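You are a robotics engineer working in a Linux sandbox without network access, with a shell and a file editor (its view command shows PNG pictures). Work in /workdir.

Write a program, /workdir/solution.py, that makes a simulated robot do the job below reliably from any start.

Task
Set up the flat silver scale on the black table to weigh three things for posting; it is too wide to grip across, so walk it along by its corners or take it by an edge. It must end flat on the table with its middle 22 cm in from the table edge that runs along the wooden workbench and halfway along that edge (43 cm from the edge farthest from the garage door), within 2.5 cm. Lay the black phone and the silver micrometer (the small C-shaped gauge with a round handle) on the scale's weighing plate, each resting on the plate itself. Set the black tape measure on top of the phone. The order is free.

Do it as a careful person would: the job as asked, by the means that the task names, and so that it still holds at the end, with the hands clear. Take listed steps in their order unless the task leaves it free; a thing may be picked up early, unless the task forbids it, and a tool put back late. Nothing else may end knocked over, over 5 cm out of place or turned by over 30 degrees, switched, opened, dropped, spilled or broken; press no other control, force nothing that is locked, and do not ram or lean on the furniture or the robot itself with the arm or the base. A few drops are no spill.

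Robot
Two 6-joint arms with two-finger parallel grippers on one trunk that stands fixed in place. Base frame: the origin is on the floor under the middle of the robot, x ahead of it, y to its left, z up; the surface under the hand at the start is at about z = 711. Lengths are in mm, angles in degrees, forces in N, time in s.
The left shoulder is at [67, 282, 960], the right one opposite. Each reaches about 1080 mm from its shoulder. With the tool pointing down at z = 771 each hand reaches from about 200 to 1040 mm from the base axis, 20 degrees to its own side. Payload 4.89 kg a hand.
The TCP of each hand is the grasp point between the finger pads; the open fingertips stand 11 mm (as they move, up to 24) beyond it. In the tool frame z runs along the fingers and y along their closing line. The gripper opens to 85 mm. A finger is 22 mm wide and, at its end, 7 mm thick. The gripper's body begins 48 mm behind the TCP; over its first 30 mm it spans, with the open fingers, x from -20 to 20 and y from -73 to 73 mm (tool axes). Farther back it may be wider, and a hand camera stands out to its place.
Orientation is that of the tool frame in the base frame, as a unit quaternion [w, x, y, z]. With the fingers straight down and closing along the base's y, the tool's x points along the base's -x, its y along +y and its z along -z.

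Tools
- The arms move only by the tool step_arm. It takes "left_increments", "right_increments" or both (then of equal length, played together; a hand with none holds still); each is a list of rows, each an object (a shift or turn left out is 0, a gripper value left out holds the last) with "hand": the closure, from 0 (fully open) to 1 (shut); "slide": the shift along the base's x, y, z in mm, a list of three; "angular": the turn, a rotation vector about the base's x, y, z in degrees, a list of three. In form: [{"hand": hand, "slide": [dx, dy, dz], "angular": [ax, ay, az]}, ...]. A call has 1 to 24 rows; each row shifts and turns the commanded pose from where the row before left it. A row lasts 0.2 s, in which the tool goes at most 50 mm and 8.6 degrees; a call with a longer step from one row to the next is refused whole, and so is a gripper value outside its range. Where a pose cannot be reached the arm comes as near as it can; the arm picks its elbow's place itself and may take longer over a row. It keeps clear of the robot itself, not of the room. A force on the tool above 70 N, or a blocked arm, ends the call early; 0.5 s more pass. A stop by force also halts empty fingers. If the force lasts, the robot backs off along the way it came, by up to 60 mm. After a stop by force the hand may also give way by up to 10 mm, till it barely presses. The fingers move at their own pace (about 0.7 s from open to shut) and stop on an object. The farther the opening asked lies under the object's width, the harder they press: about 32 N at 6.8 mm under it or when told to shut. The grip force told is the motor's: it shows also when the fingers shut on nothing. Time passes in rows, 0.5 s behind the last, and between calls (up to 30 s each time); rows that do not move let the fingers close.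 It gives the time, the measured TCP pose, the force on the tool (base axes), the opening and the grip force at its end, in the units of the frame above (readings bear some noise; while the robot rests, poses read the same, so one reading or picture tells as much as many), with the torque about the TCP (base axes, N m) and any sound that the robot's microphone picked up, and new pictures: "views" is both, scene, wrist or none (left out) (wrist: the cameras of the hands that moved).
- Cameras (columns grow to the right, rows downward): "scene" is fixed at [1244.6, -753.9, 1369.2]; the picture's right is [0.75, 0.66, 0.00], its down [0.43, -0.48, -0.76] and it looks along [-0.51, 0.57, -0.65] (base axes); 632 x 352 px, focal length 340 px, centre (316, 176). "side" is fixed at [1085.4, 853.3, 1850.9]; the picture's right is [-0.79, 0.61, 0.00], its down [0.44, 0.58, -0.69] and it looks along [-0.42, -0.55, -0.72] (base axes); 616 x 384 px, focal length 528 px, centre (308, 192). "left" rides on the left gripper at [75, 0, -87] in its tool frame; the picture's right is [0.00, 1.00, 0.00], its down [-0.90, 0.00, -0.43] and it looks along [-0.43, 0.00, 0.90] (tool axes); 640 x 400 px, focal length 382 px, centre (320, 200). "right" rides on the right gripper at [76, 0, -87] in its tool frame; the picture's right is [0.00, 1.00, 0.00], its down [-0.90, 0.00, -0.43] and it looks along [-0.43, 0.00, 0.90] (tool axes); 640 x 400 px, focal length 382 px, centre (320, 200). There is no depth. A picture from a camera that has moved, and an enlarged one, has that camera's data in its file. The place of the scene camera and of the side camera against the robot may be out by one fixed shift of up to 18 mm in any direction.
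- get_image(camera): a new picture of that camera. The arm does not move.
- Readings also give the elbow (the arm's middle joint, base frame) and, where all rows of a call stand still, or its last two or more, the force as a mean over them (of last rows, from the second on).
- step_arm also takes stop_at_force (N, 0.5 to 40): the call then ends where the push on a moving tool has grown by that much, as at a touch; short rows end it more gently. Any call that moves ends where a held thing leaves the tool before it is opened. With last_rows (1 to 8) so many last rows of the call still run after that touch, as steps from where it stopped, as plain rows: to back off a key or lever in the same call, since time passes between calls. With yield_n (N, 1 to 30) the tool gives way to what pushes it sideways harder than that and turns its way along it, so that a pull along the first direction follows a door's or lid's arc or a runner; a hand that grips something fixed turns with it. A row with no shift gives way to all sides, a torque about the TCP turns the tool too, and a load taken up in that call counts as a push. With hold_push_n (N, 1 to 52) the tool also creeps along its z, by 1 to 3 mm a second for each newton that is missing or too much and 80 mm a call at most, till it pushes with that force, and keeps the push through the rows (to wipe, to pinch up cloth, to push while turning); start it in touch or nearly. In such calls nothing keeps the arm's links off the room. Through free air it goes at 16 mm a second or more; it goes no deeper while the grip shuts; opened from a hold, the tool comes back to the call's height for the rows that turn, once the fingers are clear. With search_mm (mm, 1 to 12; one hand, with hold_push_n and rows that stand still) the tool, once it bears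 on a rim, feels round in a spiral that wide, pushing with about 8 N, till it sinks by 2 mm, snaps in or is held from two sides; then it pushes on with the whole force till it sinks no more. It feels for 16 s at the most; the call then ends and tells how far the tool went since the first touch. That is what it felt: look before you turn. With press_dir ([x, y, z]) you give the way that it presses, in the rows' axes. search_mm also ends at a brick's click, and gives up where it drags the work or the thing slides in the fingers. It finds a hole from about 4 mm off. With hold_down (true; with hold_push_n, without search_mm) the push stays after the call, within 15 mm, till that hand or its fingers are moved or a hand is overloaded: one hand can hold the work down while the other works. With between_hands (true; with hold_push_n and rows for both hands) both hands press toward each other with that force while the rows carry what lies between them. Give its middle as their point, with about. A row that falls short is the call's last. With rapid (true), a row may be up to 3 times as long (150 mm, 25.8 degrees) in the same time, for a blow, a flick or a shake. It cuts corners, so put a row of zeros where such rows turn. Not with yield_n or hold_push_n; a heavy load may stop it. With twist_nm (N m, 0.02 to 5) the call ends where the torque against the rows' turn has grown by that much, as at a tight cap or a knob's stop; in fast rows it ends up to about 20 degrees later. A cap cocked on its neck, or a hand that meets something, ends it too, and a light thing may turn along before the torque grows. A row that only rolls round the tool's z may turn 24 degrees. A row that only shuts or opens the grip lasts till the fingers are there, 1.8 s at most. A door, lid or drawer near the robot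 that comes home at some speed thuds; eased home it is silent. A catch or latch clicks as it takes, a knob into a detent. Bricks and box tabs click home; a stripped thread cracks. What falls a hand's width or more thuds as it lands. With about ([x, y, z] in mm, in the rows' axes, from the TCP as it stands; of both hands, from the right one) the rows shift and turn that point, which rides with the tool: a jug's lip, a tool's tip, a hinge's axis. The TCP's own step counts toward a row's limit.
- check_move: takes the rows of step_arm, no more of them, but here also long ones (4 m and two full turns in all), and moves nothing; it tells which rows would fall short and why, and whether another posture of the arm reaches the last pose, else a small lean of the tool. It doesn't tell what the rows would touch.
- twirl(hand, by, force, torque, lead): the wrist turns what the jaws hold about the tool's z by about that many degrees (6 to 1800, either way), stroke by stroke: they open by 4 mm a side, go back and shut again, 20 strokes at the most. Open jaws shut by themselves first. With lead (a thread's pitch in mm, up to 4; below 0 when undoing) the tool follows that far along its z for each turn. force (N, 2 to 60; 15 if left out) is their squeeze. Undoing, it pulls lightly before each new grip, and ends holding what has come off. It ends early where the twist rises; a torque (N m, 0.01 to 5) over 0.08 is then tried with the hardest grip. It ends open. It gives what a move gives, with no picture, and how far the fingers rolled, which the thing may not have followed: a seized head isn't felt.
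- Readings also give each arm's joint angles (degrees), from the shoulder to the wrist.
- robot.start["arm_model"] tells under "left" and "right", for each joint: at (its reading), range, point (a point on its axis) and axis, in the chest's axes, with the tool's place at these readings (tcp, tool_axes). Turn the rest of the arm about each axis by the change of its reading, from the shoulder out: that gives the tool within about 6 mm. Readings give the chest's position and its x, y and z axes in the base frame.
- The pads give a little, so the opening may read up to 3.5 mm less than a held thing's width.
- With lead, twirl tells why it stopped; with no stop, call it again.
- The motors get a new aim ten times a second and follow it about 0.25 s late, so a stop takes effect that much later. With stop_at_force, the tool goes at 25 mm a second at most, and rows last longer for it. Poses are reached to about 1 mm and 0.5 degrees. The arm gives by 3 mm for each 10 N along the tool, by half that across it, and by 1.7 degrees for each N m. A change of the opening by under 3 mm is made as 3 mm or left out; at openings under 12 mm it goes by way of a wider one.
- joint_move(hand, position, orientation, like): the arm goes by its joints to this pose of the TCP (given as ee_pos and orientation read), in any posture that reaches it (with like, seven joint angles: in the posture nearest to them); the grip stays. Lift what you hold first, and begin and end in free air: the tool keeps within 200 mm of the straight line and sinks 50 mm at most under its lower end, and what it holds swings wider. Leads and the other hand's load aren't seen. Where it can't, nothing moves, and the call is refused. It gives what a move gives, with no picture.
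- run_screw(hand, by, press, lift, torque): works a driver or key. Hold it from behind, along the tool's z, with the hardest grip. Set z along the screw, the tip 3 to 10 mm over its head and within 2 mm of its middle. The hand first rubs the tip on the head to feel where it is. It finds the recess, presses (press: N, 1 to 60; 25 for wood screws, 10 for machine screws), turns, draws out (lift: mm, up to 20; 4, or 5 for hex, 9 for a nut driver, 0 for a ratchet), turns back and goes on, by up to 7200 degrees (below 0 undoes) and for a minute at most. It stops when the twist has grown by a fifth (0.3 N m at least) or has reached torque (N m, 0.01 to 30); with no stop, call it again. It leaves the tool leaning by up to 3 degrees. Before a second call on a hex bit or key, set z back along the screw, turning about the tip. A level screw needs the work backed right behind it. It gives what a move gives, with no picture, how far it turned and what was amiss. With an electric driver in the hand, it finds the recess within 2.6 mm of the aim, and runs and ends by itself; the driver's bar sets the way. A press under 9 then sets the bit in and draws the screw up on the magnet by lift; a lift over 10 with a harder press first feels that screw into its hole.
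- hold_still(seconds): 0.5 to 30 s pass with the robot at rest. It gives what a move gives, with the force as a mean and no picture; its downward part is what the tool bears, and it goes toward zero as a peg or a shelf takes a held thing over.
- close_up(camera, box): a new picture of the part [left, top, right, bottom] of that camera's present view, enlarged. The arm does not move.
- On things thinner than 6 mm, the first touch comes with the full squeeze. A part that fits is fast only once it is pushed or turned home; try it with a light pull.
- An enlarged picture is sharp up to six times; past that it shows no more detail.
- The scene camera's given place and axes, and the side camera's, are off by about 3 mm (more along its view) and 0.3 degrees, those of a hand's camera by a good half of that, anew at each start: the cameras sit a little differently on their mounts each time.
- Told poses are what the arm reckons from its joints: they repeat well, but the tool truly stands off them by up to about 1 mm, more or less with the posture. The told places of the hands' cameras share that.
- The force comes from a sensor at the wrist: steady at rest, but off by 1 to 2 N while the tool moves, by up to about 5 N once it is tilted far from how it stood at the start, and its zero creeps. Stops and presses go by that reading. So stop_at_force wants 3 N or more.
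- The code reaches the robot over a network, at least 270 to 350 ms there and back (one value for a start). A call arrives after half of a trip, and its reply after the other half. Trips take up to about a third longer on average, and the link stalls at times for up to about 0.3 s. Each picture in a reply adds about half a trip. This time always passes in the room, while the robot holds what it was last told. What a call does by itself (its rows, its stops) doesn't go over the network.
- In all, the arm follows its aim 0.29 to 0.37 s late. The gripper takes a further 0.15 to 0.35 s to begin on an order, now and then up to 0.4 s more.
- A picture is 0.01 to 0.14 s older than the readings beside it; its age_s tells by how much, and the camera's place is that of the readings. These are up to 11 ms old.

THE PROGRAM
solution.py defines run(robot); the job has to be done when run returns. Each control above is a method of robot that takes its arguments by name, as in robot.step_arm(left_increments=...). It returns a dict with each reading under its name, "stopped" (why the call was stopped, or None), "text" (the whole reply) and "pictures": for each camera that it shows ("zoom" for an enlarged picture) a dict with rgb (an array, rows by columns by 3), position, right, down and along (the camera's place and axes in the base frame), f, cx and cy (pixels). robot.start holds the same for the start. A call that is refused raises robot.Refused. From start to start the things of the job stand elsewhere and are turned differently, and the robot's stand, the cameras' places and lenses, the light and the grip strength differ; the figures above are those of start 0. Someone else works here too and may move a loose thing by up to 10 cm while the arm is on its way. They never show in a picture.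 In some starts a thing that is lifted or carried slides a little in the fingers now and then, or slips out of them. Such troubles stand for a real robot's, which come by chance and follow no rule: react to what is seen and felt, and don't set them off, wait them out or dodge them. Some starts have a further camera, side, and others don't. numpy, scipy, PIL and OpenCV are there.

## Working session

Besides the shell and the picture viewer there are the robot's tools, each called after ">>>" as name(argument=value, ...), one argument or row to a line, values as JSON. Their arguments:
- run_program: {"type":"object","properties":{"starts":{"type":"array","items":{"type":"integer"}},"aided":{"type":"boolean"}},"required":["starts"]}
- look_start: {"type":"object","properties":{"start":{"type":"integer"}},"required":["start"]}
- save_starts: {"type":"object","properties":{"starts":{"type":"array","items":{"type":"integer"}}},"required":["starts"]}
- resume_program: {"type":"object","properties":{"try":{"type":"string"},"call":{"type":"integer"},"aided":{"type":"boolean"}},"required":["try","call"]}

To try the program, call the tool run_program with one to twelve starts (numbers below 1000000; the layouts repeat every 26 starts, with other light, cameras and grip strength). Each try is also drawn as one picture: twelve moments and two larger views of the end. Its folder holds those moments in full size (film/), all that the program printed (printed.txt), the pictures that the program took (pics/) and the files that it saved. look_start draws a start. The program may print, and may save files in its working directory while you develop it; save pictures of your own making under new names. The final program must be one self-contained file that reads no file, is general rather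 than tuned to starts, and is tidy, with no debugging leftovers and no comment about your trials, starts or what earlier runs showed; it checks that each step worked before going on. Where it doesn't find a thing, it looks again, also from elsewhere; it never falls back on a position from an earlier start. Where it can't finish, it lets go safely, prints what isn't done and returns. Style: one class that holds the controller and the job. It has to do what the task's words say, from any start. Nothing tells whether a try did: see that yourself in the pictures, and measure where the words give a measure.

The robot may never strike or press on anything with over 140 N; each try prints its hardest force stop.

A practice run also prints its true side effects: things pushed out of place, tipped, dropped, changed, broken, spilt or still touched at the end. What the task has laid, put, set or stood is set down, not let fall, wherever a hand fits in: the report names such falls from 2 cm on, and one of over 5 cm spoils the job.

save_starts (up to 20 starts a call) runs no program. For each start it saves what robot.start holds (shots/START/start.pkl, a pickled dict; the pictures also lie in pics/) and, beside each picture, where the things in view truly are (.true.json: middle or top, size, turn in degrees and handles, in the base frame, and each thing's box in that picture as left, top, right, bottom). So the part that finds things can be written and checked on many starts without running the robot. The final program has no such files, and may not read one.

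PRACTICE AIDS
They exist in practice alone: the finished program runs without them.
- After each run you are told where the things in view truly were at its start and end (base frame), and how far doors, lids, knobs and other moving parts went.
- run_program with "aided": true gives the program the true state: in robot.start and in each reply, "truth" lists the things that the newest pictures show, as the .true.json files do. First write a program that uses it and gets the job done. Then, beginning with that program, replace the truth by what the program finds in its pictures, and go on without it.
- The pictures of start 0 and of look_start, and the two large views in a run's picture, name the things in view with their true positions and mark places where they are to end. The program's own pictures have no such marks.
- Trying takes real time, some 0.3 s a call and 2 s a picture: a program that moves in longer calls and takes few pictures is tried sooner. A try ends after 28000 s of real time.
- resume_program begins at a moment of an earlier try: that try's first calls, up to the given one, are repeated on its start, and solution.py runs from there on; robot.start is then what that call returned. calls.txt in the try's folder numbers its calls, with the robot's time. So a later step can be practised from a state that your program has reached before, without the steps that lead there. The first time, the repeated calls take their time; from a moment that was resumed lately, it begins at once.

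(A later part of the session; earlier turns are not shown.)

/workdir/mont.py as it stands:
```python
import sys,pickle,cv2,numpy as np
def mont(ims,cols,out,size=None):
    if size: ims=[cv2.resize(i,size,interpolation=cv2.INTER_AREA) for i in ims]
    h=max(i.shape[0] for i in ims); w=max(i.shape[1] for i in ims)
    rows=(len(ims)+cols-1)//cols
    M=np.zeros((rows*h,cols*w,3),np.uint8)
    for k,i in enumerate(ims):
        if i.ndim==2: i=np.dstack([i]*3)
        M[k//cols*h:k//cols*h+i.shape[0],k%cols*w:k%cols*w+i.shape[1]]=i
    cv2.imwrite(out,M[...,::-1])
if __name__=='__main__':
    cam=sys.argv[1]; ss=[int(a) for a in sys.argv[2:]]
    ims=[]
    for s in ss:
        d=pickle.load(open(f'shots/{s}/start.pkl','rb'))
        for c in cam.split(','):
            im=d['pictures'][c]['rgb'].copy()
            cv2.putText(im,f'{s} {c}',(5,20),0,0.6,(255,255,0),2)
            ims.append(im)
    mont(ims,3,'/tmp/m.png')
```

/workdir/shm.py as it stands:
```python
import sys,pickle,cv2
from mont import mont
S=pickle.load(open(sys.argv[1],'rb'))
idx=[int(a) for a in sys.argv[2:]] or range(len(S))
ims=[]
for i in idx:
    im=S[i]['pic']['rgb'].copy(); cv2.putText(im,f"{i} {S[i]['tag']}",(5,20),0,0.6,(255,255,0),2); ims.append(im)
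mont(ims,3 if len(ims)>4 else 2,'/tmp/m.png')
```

```bash
cd /workdir; python3 shm.py runs/008_start13/shots.pkl 0 1 2 3 6 7 4 8 10
```

```text
(no output)
```

View /tmp/m.png

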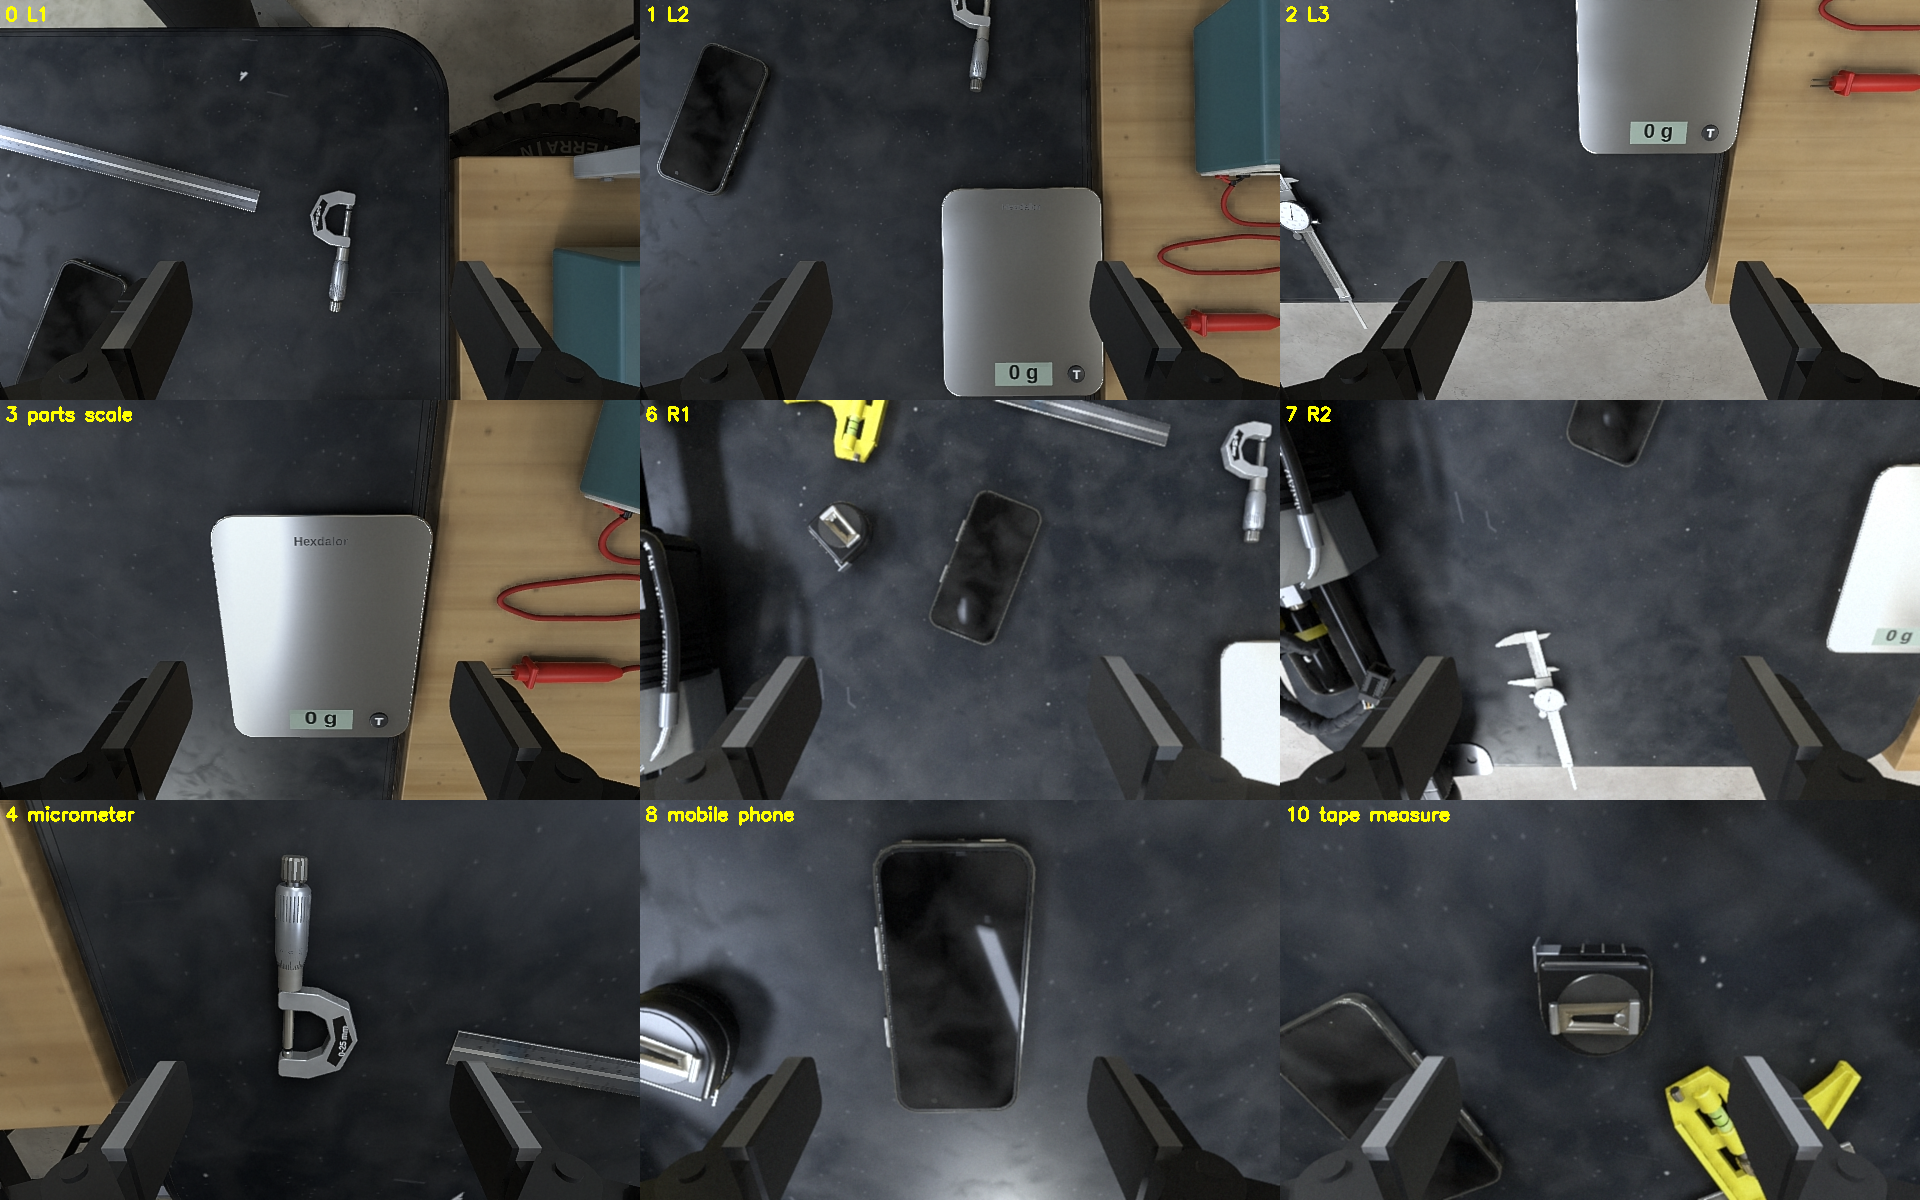

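```bash
cd /workdir; cat > dev/base3.py <<'E'
import numpy as np, pickle, time
from scipy.spatial.transform import Rotation
TABLE_Z=711.
def attitude(yaw, lean=(0.,0.)):
    tip=Rotation.from_rotvec([lean[1],-lean[0],0],degrees=True)
    return (tip*Rotation.from_euler('z',yaw,degrees=True)).as_matrix()@np.diag([-1.,1,-1])
def heading(a): return np.array([np.cos(np.radians(a)),np.sin(np.radians(a))])
def wrap(a,c=0): return (a-c+180)%360-180+c
def forward(m,q):
    R,t=np.eye(3),np.zeros(3); A=[];P=[]
    turns=Rotation.from_rotvec(m['axis']*(q-m['at'])[:,None],degrees=True).as_matrix()
    for axis,point,turn in zip(m['axis'],m['point'],turns):
        A.append(R@axis); P.append(R@point+t)
        t=t+R@(point-turn@point); R=R@turn
    tcp=R@m['tcp']+t; A=np.array(A)
    return tcp,R@m['tool_axes'].T,np.hstack([np.cross(A,tcp-np.array(P))/300,A]).T
def solve(m,p,yaw,lean):
    q=m['at'].copy()
    b=lambda v: np.degrees(np.arctan2(*(v[:2]-m['point'][0][:2])[::-1]))
    swing=b(np.array(p))-b(m['tcp'])
    q[0]+=swing*m['axis'][0][2]; q[6]+=(yaw-swing)*m['axis'][6][2]
    goal=attitude(yaw,lean)
    for _ in range(40):
        tcp,R,J=forward(m,q)
        e=np.r_[(p-tcp)/300,Rotation.from_matrix(goal@R.T).as_rotvec()]
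        if np.abs(e).max()<1e-3: return q
        dq=np.degrees(J.T@np.linalg.solve(J@J.T+1e-3*np.eye(6),e))
        q+=dq*min(1,20/np.abs(dq).max())
    return None
class B:
    def __init__(s,robot):
        s.r=robot; s.st=robot.start; s.T={}; s.upd(robot.start); s.shots=[]
        s.m={}
        for h,m in robot.start['arm_model'].items():
            m={k:np.array(v,float) for k,v in m.items()}
            m['point']+=robot.start['chest position']; m['tcp']+=robot.start['chest position']; s.m[h]=m
    def margin(s,h,p,yaw,lean=(0,0)):
        m=s.m[h]; q=solve(m,np.array(p,float),yaw,lean)
        if q is None: return -99
        g=np.minimum(q-m['range'][:,0],m['range'][:,1]-q); g[2]=99
        return g.min()
    def upd(s,r):
        if 'left_ee_pos' in r: s.st=r
        for t in r.get('truth',[]) or []: s.T[t['name']]=t
        return r
    def pose(s,h):
        q=s.st[h+'_orientation']
        return np.array(s.st[h+'_ee_pos']),Rotation.from_quat([q[1],q[2],q[3],q[0]]).as_matrix()
    def att(s,h):
        R=s.pose(h)[1]; z=R[:,2]
        lean=z[:2]*np.degrees(np.arccos(min(1,-z[2])))/max(np.hypot(*z[:2]),1e-9)
        Y=attitude(0,lean).T@R
        m=s.m[h]; d=(np.array(s.st[h+'_joint angles'])-m['at'])*m['axis'][:,2]
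        return wrap(-np.degrees(np.arctan2(Y[1,0],Y[0,0])),d[0]+d[6]),lean
    def rows(s,h,p,yaw,lean,mm,n=None):
        p0,R0=s.pose(h); y0,l0=s.att(h); lean=np.array(lean,float)
        d=np.array(p,float)-p0
        n=n or int(max(1,np.ceil(np.linalg.norm(d)/mm),np.ceil((abs(yaw-y0)+np.linalg.norm(lean-l0))/8.4)))
        out=[]
        for k in range(1,n+1):
            R=attitude(y0+(yaw-y0)*k/n,l0+(lean-l0)*k/n)
            out.append({'slide':(d/n).tolist(),'angular':Rotation.from_matrix(R@R0.T).as_rotvec(degrees=True).tolist()}); R0=R
        return out
    def go(s,h,p,yaw=None,lean=None,hand=None,mm=45,**kw):
        a=s.att(h)
        rows=s.rows(h,p,a[0] if yaw is None else yaw,a[1] if lean is None else lean,mm)
        if hand is not None: rows[0]['hand']=hand
        for k in range(0,len(rows),24):
            r=s.upd(s.r.step_arm(**{h+'_increments':rows[k:k+24]},**kw))
            if r['stopped']: print('STOP',r['stopped'][:70]); break
        e=np.linalg.norm(s.pose(h)[0]-p)
        if e>3 and not r['stopped']: print('SHORT',h,np.round(p),round(e),[l for l in r['text'].split('\n') if 'short' in l])
        return r
    def grip(s,h,v):
        return s.upd(s.r.step_arm(**{h+'_increments':[{'hand':v},{},{}]}))
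    def show(s,h,tag=''):
        print(tag,'t',s.st['time'],'p',s.st[h+'_ee_pos'],'F',s.st[h+'_ft_force'],'M',s.st[h+'_ft_torque'],'w',s.st[h+'_grip_width'],s.st[h+'_gripper_force'])
    def pic(s,c,tag='',box=None):
        r=s.upd(s.r.get_image(camera=c) if box is None else s.r.close_up(camera=c,box=box))
        p=r['pictures'][c if box is None else 'zoom']
        s.shots.append(dict(tag=tag,cam=c,pic=p,truth=dict(s.T),pose=s.pose(c) if c in('left','right') else None,w=s.st.get(c+'_grip_width')))
        return p
    def th(s,n):
        t=s.T[n]; return np.array(t.get('centre',t.get('top'))),t.get('yaw')
    def view(s,h,xy,dist,yaw=0.,back=25.4,z=0):
        R=attitude(yaw,-back*heading(yaw))
        cam=np.array([xy[0],xy[1],TABLE_Z+z])-dist*R@np.array([-.43,0,.903])
        s.go(h,cam-R@np.array([75.,0,-87]),yaw,-back*heading(yaw))
    def save(s,f='shots.pkl'):
        pickle.dump(s.shots,open(f,'wb'))
PARK={'left':[420,520,1060],'right':[420,-420,1060]}
E
cat > dev/e6.py <<'E'
def run(robot):
    b=B(robot)
    r=robot.check_move(left_increments=[{'slide':[100,0,0]},{'slide':[900,0,0]}]); print({k:v for k,v in r.items()})
    r=robot.check_move(left_increments=[{'slide':[100,0,0]}]); print({k:v for k,v in r.items()})
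    b.go('right',PARK['right'])
    b.view('left',(450,220),420); b.pic('left','L1')
    def model(h,n,half,zz,yaws):
        c,y=b.th(n)
        for yw in (-80,100) if h=='left' else (-70,110):
            b.view(h,c,330,yaw=yw); k=half*382/330
            b.pic(h,n,[round(320-k*1.6),round(200-k),round(320+k*1.6),round(200+k)])
        b.view(h,c,330,yaw=0)
        for yw in yaws:
            yw=wrap(y+yw); print(n,yw)
            b.view(h,c,240,yaw=yw,back=-20,z=zz); b.view(h,c,240,yaw=yw,back=-42,z=zz); k=half*382/330
            b.pic(h,n,[round(320-k*1.6),round(200-k),round(320+k*1.6),round(200+k)])
            b.view(h,c,300,yaw=yw,back=0,z=zz)
    model('left','micrometer',75,8,[-90])
    b.go('left',PARK['left'],0,(0,0))
    b.view('right',(600,-80),420); b.pic('right','R1')
    model('right','mobile phone',90,8,[90])
    model('right','tape measure',45,15,[90,180])
    b.save()
E
cat dev/base3.py dev/e6.py > solution.py
```

```text
(no output)
```

>>> run_program(
  starts=[9],
  aided=true,
)

```text
start 9: the program ran to its end; ended at 98 s after 42 calls; force stops 0; side effects: none; picture: runs/009_start9/film.png
truly, at the start (base frame, mm): parts scale middle [1008.0, 261.0, 720.0], turned 90.0 degrees; black card table top [666.0, -66.0, 711.0], turned 90.0 degrees; mobile phone middle [709.0, -37.0, 716.0], turned -2.0 degrees; parts scale pan top [990.0, 261.0, 729.0], turned 90.0 degrees; micrometer middle [495.0, 261.0, 718.0], turned 118.0 degrees; tape measure middle [557.0, -91.0, 728.0], turned 165.0 degrees; phone volume key middle [679.0, -75.0, 717.0], slid to -0.0 (shut 0.0, open 1.0); tape lock slide middle [567.0, -65.0, 725.0], slid to 0.0 (shut 0.0, open 6.0); phone power key middle [729.0, -77.0, 717.0], slid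 to -0.0 (shut 0.0, open 1.0); sway bar middle [818.0, -490.0, 757.0], turned 99.0 degrees; loom connector middle [878.0, -320.0, 802.0], turned to -1.1 degrees (shut -15.0, open 60.0); test supply middle [563.0, 540.0, 763.0], turned 90.0 degrees; micrometer spindle middle [509.0, 272.0, 718.0], slid to 2.0 (shut 0.0, open 25.0); yellow square head middle [388.0, -190.0, 721.0], slid to -0.0 (shut -20.0, open 301.0); micrometer thimble middle [531.0, 229.0, 720.0], turned to 1441.2 degrees (shut 0.0, open 18000.0); micrometer ratchet middle [544.0, 204.0, 721.0], turned to 0.0 degrees (shut 0.0, open 360.0)
truly, at the end (base frame, mm): parts scale middle [1008.0, 261.0, 720.0], turned 90.0 degrees; black card table top [666.0, -66.0, 711.0], turned 90.0 degrees; mobile phone middle [709.0, -37.0, 716.0], turned -2.0 degrees; parts scale pan top [990.0, 261.0, 729.0], turned 90.0 degrees; micrometer middle [495.0, 261.0, 718.0], turned 118.0 degrees; tape measure middle [557.0, -91.0, 728.0], turned 165.0 degrees; tape hook middle [549.0, -64.0, 725.0], slid to -0.0 (shut 0.0, open 210.0); tape lock slide middle [567.0, -65.0, 725.0], slid to 0.0 (shut 0.0, open 6.0); combination square middle [381.0, -40.0, 717.0], turned 76.0 degrees; yellow square head middle [388.0, -190.0, 721.0], slid to -0.0 (shut -20.0, open 301.0); phone volume key middle [679.0, -75.0, 717.0], slid to -0.0 (shut 0.0, open 1.0); test supply plug middle [417.0, 670.0, 811.0], turned 90.0 degrees; phone power key middle [729.0, -77.0, 717.0], slid to -0.0 (shut 0.0, open 1.0); test supply middle [563.0, 540.0, 763.0], turned 90.0 degrees; micrometer ratchet middle [544.0, 204.0, 721.0], turned to 0.0 degrees (shut 0.0, open 360.0); test supply cord middle [447.0, 643.0, 731.0]
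truly, parts that move: phone volume key slides from 0 (shut) to 1 (open) mm: -0 at the start, -0 to -0 on the way, -0 at the end; tape lock slide slides from 0 (shut) to 6 (open) mm: 0 at the start, 0 to 0 on the way, 0 at the end; phone power key slides from 0 (shut) to 1 (open) mm: -0 at the start, -0 to -0 on the way, -0 at the end; loom connector turns from -15 (shut) to 60 (open) degrees: -1.1 at the start, -1.1 to -1.1 on the way, -1.1 at the end; micrometer spindle slides from 0 (shut) to 25 (open) mm: 2 at the start, 2 to 2 on the way, 2 at the end; yellow square head slides from -20 (shut) to 301 (open) mm: -0 at the start, -0 to -0 on the way, -0 at the end; micrometer thimble turns from 0 (shut) to 18000 (open) degrees: 1441.2 at the start, 1441.2 to 1441.2 on the way, 1441.2 at the end; micrometer ratchet turns from 0 (shut) to 360 (open) degrees: 0 at the start, 0 to 0 on the way, 0 at the end
0.0, 18.0], 'yaw': 90.0, 'tilt': 0, 'foot_top_z': [711.0, 729.0]}, {'name': 'black card table', 'top': [666.0, -66.0, 711.0], 'size': [800.0, 800.0], 'yaw': 90.0}, {'name': 'mobile phone', 'centre': [709.0, -37.0, 716.0], 'size': [158.0, 77.0, 11.0], 'yaw': -2.0, 'tilt': 0, 'foot_top_z': [711.0, 722.0]}, {'name': 'parts scale pan', 'top': [990.0, 261.0, 729.0], 'size': [146.0, 140.0], 'yaw': 90.0}, {'name': 'micrometer', 'centre': [495.0, 261.0, 718.0], 'size': [100.0, 48.0, 13.0], 'yaw': 118.0, 'tilt': 3, 'foot_top_z': [709.0, 727.0]}, {'name': 'tape measure', 'centre': [557.0, -91.0, 728.0], 'size': [56.0, 54.0, 33.0], 'yaw': 165.0, 'tilt': 0, 'foot_top_z': [711.0, 744.0]}, {'name': 'phone volume key', 'centre': [679.0, -75.0, 717.0], 'moves': 'slides', 'axis': [0.04, 1.0, 0.0], 'now': -0.0, 'shut_open': [0.0, 1.0]}, {'name': 'tape lock slide', 'centre': [567.0, -65.0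, 725.0], 'handles': [[568.0, -64.0, 725.0]], 'moves': 'slides', 'axis': [-0.97, 0.25, 0.0], 'now': 0.0, 'shut_open': [0.0, 6.0]}, {'name': 'phone power key', 'centre': [729.0, -77.0, 717.0], 'moves': 'slides', 'axis': [0.04, 1.0, 0.0], 'now': -0.0, 'shut_open': [0.0, 1.0]}, {'name': 'sway bar', 'centre': [818.0, -490.0, 757.0], 'size': [398.0, 954.0, 173.0], 'yaw': 99.0, 'tilt': 0, 'foot_top_z': [671.0, 844.0]}, {'name': 'loom connector', 'centre': [878.0, -320.0, 802.0], 'moves': 'turns', 'axis': [0.65, 0.76, 0.0], 'pivot': [915.0, -357.0, 801.0], 'now': -1.1, 'shut_open': [-15.0, 60.0]}, {'name': 'test supply', 'centre': [563.0, 540.0, 763.0], 'size': [136.0, 166.0, 104.0], 'yaw': 90.0, 'tilt': 0, 'foot_top_z': [711.0, 815.0]}, {'name': 'micrometer spindle', 'centre': [509.0, 272.0, 718.0], 'moves': 'slides', 'axis': [0.46, -0.88, 0.04], 'now': 2.0, 'shut_open': [0.0, 25.0]}, {'name': 'yellow square head', 'centre': [388.0, -190.0, 721.0], 'handles': [[429.0, -177.0, 724.0]], 'moves': 'slides', 'axis': [0.25, 0.97, -0.03], 'now': -0.0, 'shut_open': [-20.0, 301.0]}, {'name': 'micrometer thimble', 'centre': [531.0, 229.0, 720.0], 'handles': [[536.0, 220.0, 721.0]], 'moves': 'turns', 'axis': [0.46, -0.88, 0.04], 'pivot': [535.0, 221.0, 721.0], 'now': 1441.2, 'shut_open': [0.0, 18000.0]}, {'name': 'micrometer ratchet', 'centre': [544.0, 204.0, 721.0], 'handles': [[544.0, 204.0, 721.0]], 'moves': 'turns', 'axis': [0.46, -0.88, 0.04], 'pivot': [544.0, 204.0, 721.0], 'now': 0.0, 'shut_open': [0.0, 360.0]}], 'pictures': {}}
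micrometer 28.0
mobile phone 88.0
tape measure -105.0
tape measure -15.0
```

```bash
cd /workdir; head -2 runs/009_start9/printed.txt | sed "s/'truth'.*//" | cut -c1-900; cat > dev/vis0.py <<'E'
import numpy as np, cv2
def project(pic,P):
    d=np.asarray(P,float)-pic['position']; z=d@pic['along']
    return np.stack([pic['cx']+pic['f']*(d@pic['right'])/z,pic['cy']+pic['f']*(d@pic['down'])/z],-1)
def ortho(pic,c,yaw,z,hx,hy,res,off=0.5):
    xs=np.arange(-hx,hx,res); ys=np.arange(hy,-hy,-res)
    X,Y=np.meshgrid(xs,ys); a=np.radians(yaw)
    P=np.stack([c[0]+X*np.cos(a)-Y*np.sin(a),c[1]+X*np.sin(a)+Y*np.cos(a),np.full_like(X,z)],-1)
    uv=(project(pic,P)-off).astype(np.float32)
    return cv2.remap(pic['rgb'],uv[...,0],uv[...,1],cv2.INTER_LINEAR)
def grid(im,hx,hy,res,step=10):
    im=im.copy(); ov=im.copy()
    for x in range(-int(hx//step)*step,int(hx)+1,step):
        u=int(round((x+hx)/res)); cv2.line(ov,(u,0),(u,im.shape[0]),(255,255,0) if x else (255,0,0),1); cv2.putText(im,str(x),(u+2,12),0,0.4,(0,255,0),1)
    for y in range(-int(hy//step)*step,int(hy)+1,step):
        v=int(round((hy-y)/res)); cv2.line(ov,(0,v),(im.shape[1],v),(255,255,0) if y else (255,0,0),1); cv2.putText(im,str(y),(2,v-2),0,0.4,(0,255,0),1)
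    return cv2.addWeighted(im,0.75,ov,0.25,0)
def gam(im,g=0.6): return (255*(im/255.)**g).astype(np.uint8)
E
python3 - <<'E'
import sys; sys.path.insert(0,'dev')
import pickle
from vis0 import *
from mont import mont
S=pickle.load(open('runs/009_start9/shots.pkl','rb'))
print([(i,s['tag']) for i,s in enumerate(S)])
ims=[]
for i in (1,2):
    t=S[i]['truth']['micrometer']
    ims.append(grid(ortho(S[i]['pic'],t['centre'],t['yaw'],721,90,35,0.15),90,35,0.15))
ims.append(cv2.resize(gam(S[3]['pic']['rgb'])[::-1,::-1][60:340],None,fx=1.6,fy=1.6))
mont(ims,1,'/tmp/m.png')
E
```

```text
{'stopped': None, 'text': 'left hand would fall short: row 2 (row 2: joint 3 at its end (1 is at the shoulder); short by 573.0 mm and 0.0 degrees; no clear posture reaches the last pose from here)', 'left hand would fall short': 'row 2 (row 2: joint 3 at its end (1 is at the shoulder); short by 573.0 mm and 0.0 degrees; no clear posture reaches the last pose from here)', 
{'stopped': None, 'text': 'every row is in reach', 'every row is in reach': '', 
[(0, 'L1'), (1, 'micrometer'), (2, 'micrometer'), (3, 'micrometer'), (4, 'R1'), (5, 'mobile phone'), (6, 'mobile phone'), (7, 'mobile phone'), (8, 'tape measure'), (9, 'tape measure'), (10, 'tape measure'), (11, 'tape measure')]
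```

View /tmp/m.png

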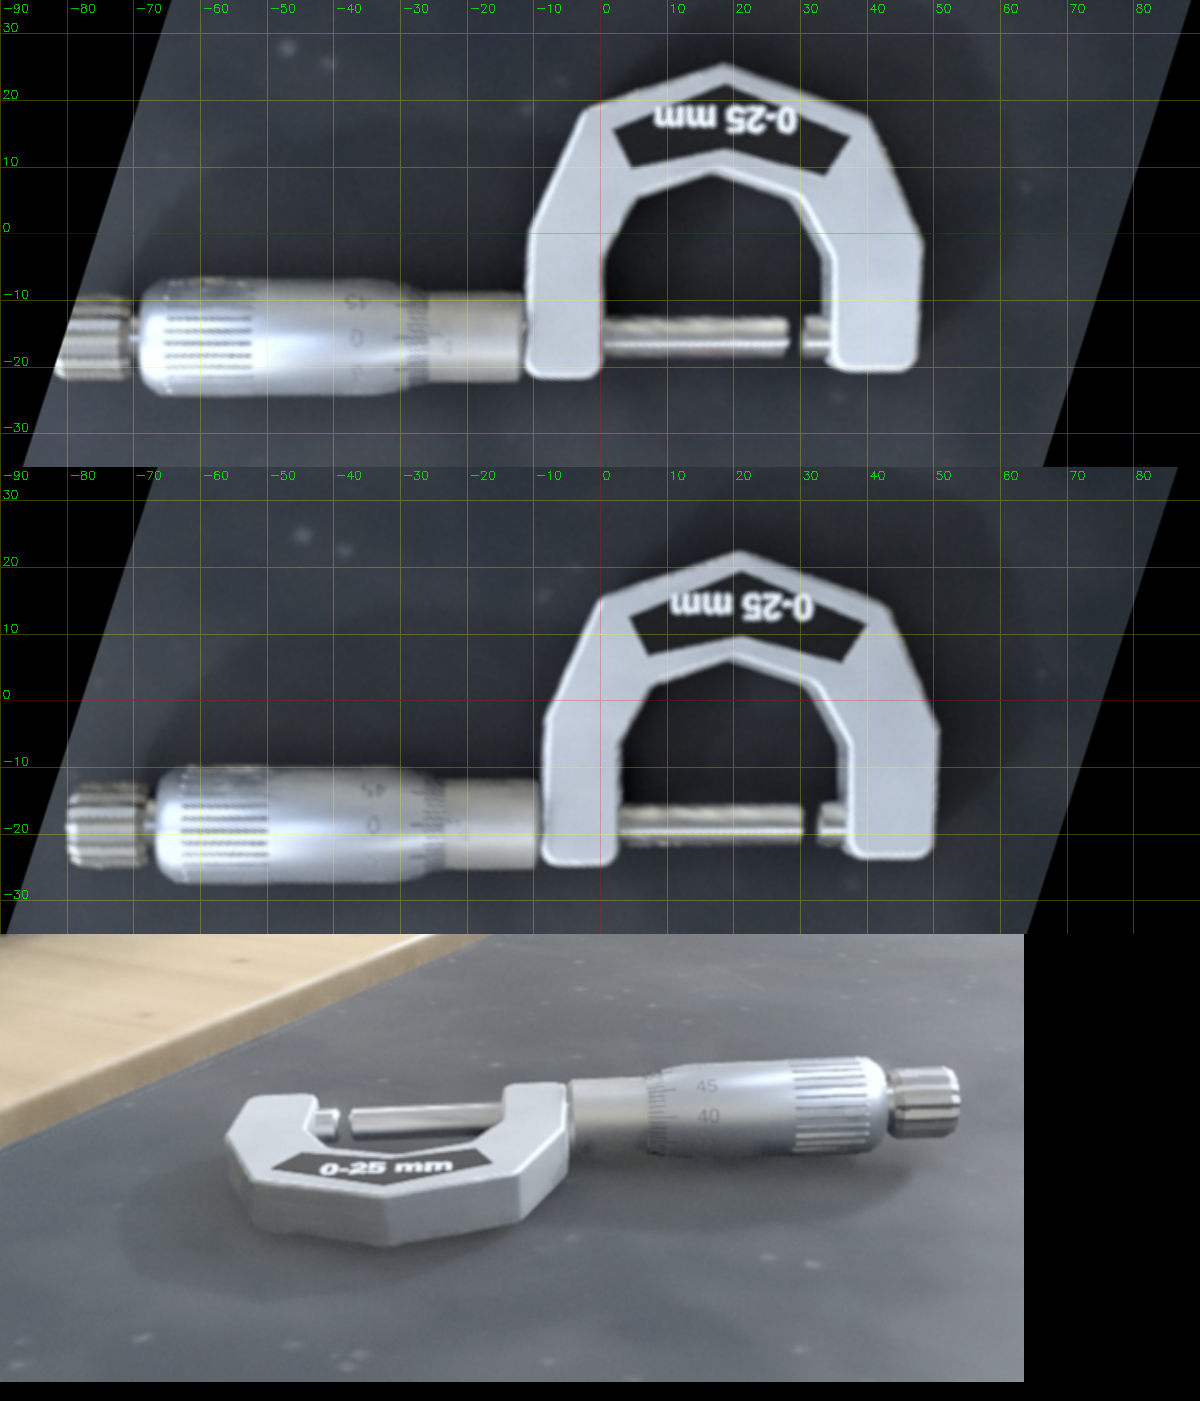

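```bash
cd /workdir; python3 - <<'E'
import sys; sys.path.insert(0,'dev')
import pickle
from vis0 import *
from mont import mont
S=pickle.load(open('runs/009_start9/shots.pkl','rb'))
ims=[]
for i in (5,6):
    t=S[i]['truth']['mobile phone']
    ims.append(grid(gam(ortho(S[i]['pic'],t['centre'],t['yaw'],721,90,48,0.2)),90,48,0.2))
for i in (8,9):
    t=S[i]['truth']['tape measure']
    ims.append(np.hstack([grid(gam(ortho(S[i]['pic'],t['centre'],t['yaw'],z,45,42,0.18)),45,42,0.18) for z in (740,)]+[cv2.resize(gam(S[i+2]['pic']['rgb'])[::-1,::-1][:,150:490],(400,467))]))
ims.append(cv2.resize(gam(S[7]['pic']['rgb'])[::-1,::-1][90:310],None,fx=1.4,fy=1.4))
mont(ims,2,'/tmp/m.png')
E
```

```text
(no output)
```

View /tmp/m.png

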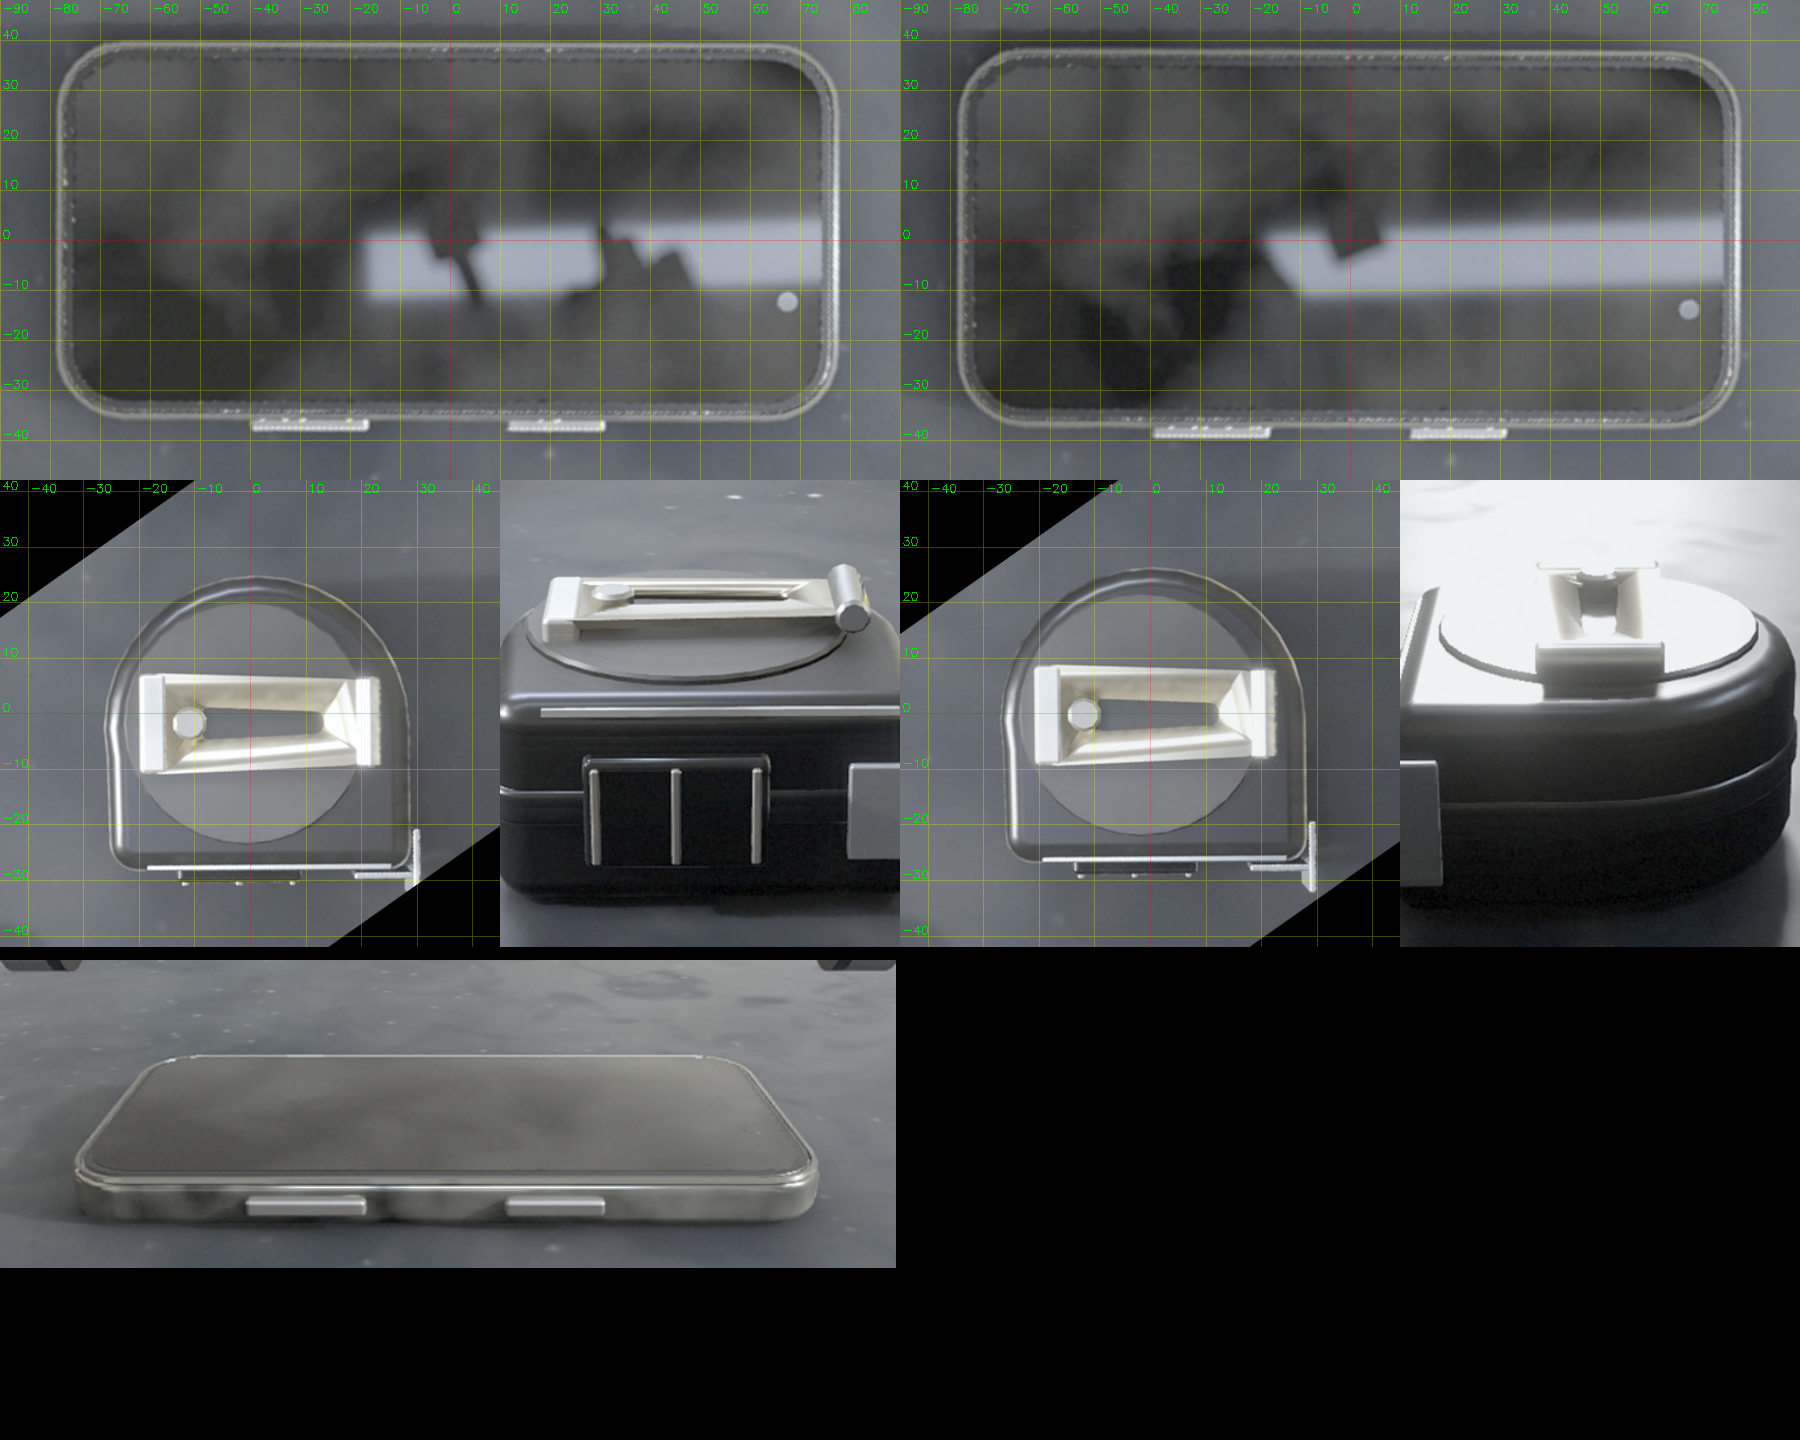

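```bash
cd /workdir; python3 - <<'E'
import sys; sys.path.insert(0,'dev')
import pickle
from vis0 import *
from mont import mont
S=pickle.load(open('runs/008_start13/shots.pkl','rb'))
ims=[]
t=S[1]['truth']['parts scale']
ims.append(grid(gam(ortho(S[1]['pic'],t['centre'],0,729,125,100,0.3),0.8),125,100,0.3,20))
tb=S[1]['truth']['black card table']['top']
c=[tb[0]+380,tb[1]+380]
ims.append(grid(gam(ortho(S[2]['pic'],c,0,711,125,100,0.3)),125,100,0.3,20))
c=[tb[0]-380,tb[1]+380]
ims.append(grid(gam(ortho(S[0]['pic'],c,0,711,125,100,0.3)),125,100,0.3,20))
S=pickle.load(open('runs/008_start1/shots.pkl','rb'))
c=[tb[0]+380,tb[1]+380]
ims.append(grid(gam(ortho(S[2]['pic'],c,0,711,125,100,0.3)),125,100,0.3,20))
mont(ims,2,'/tmp/m.png')
E
```

```text
(no output)
```

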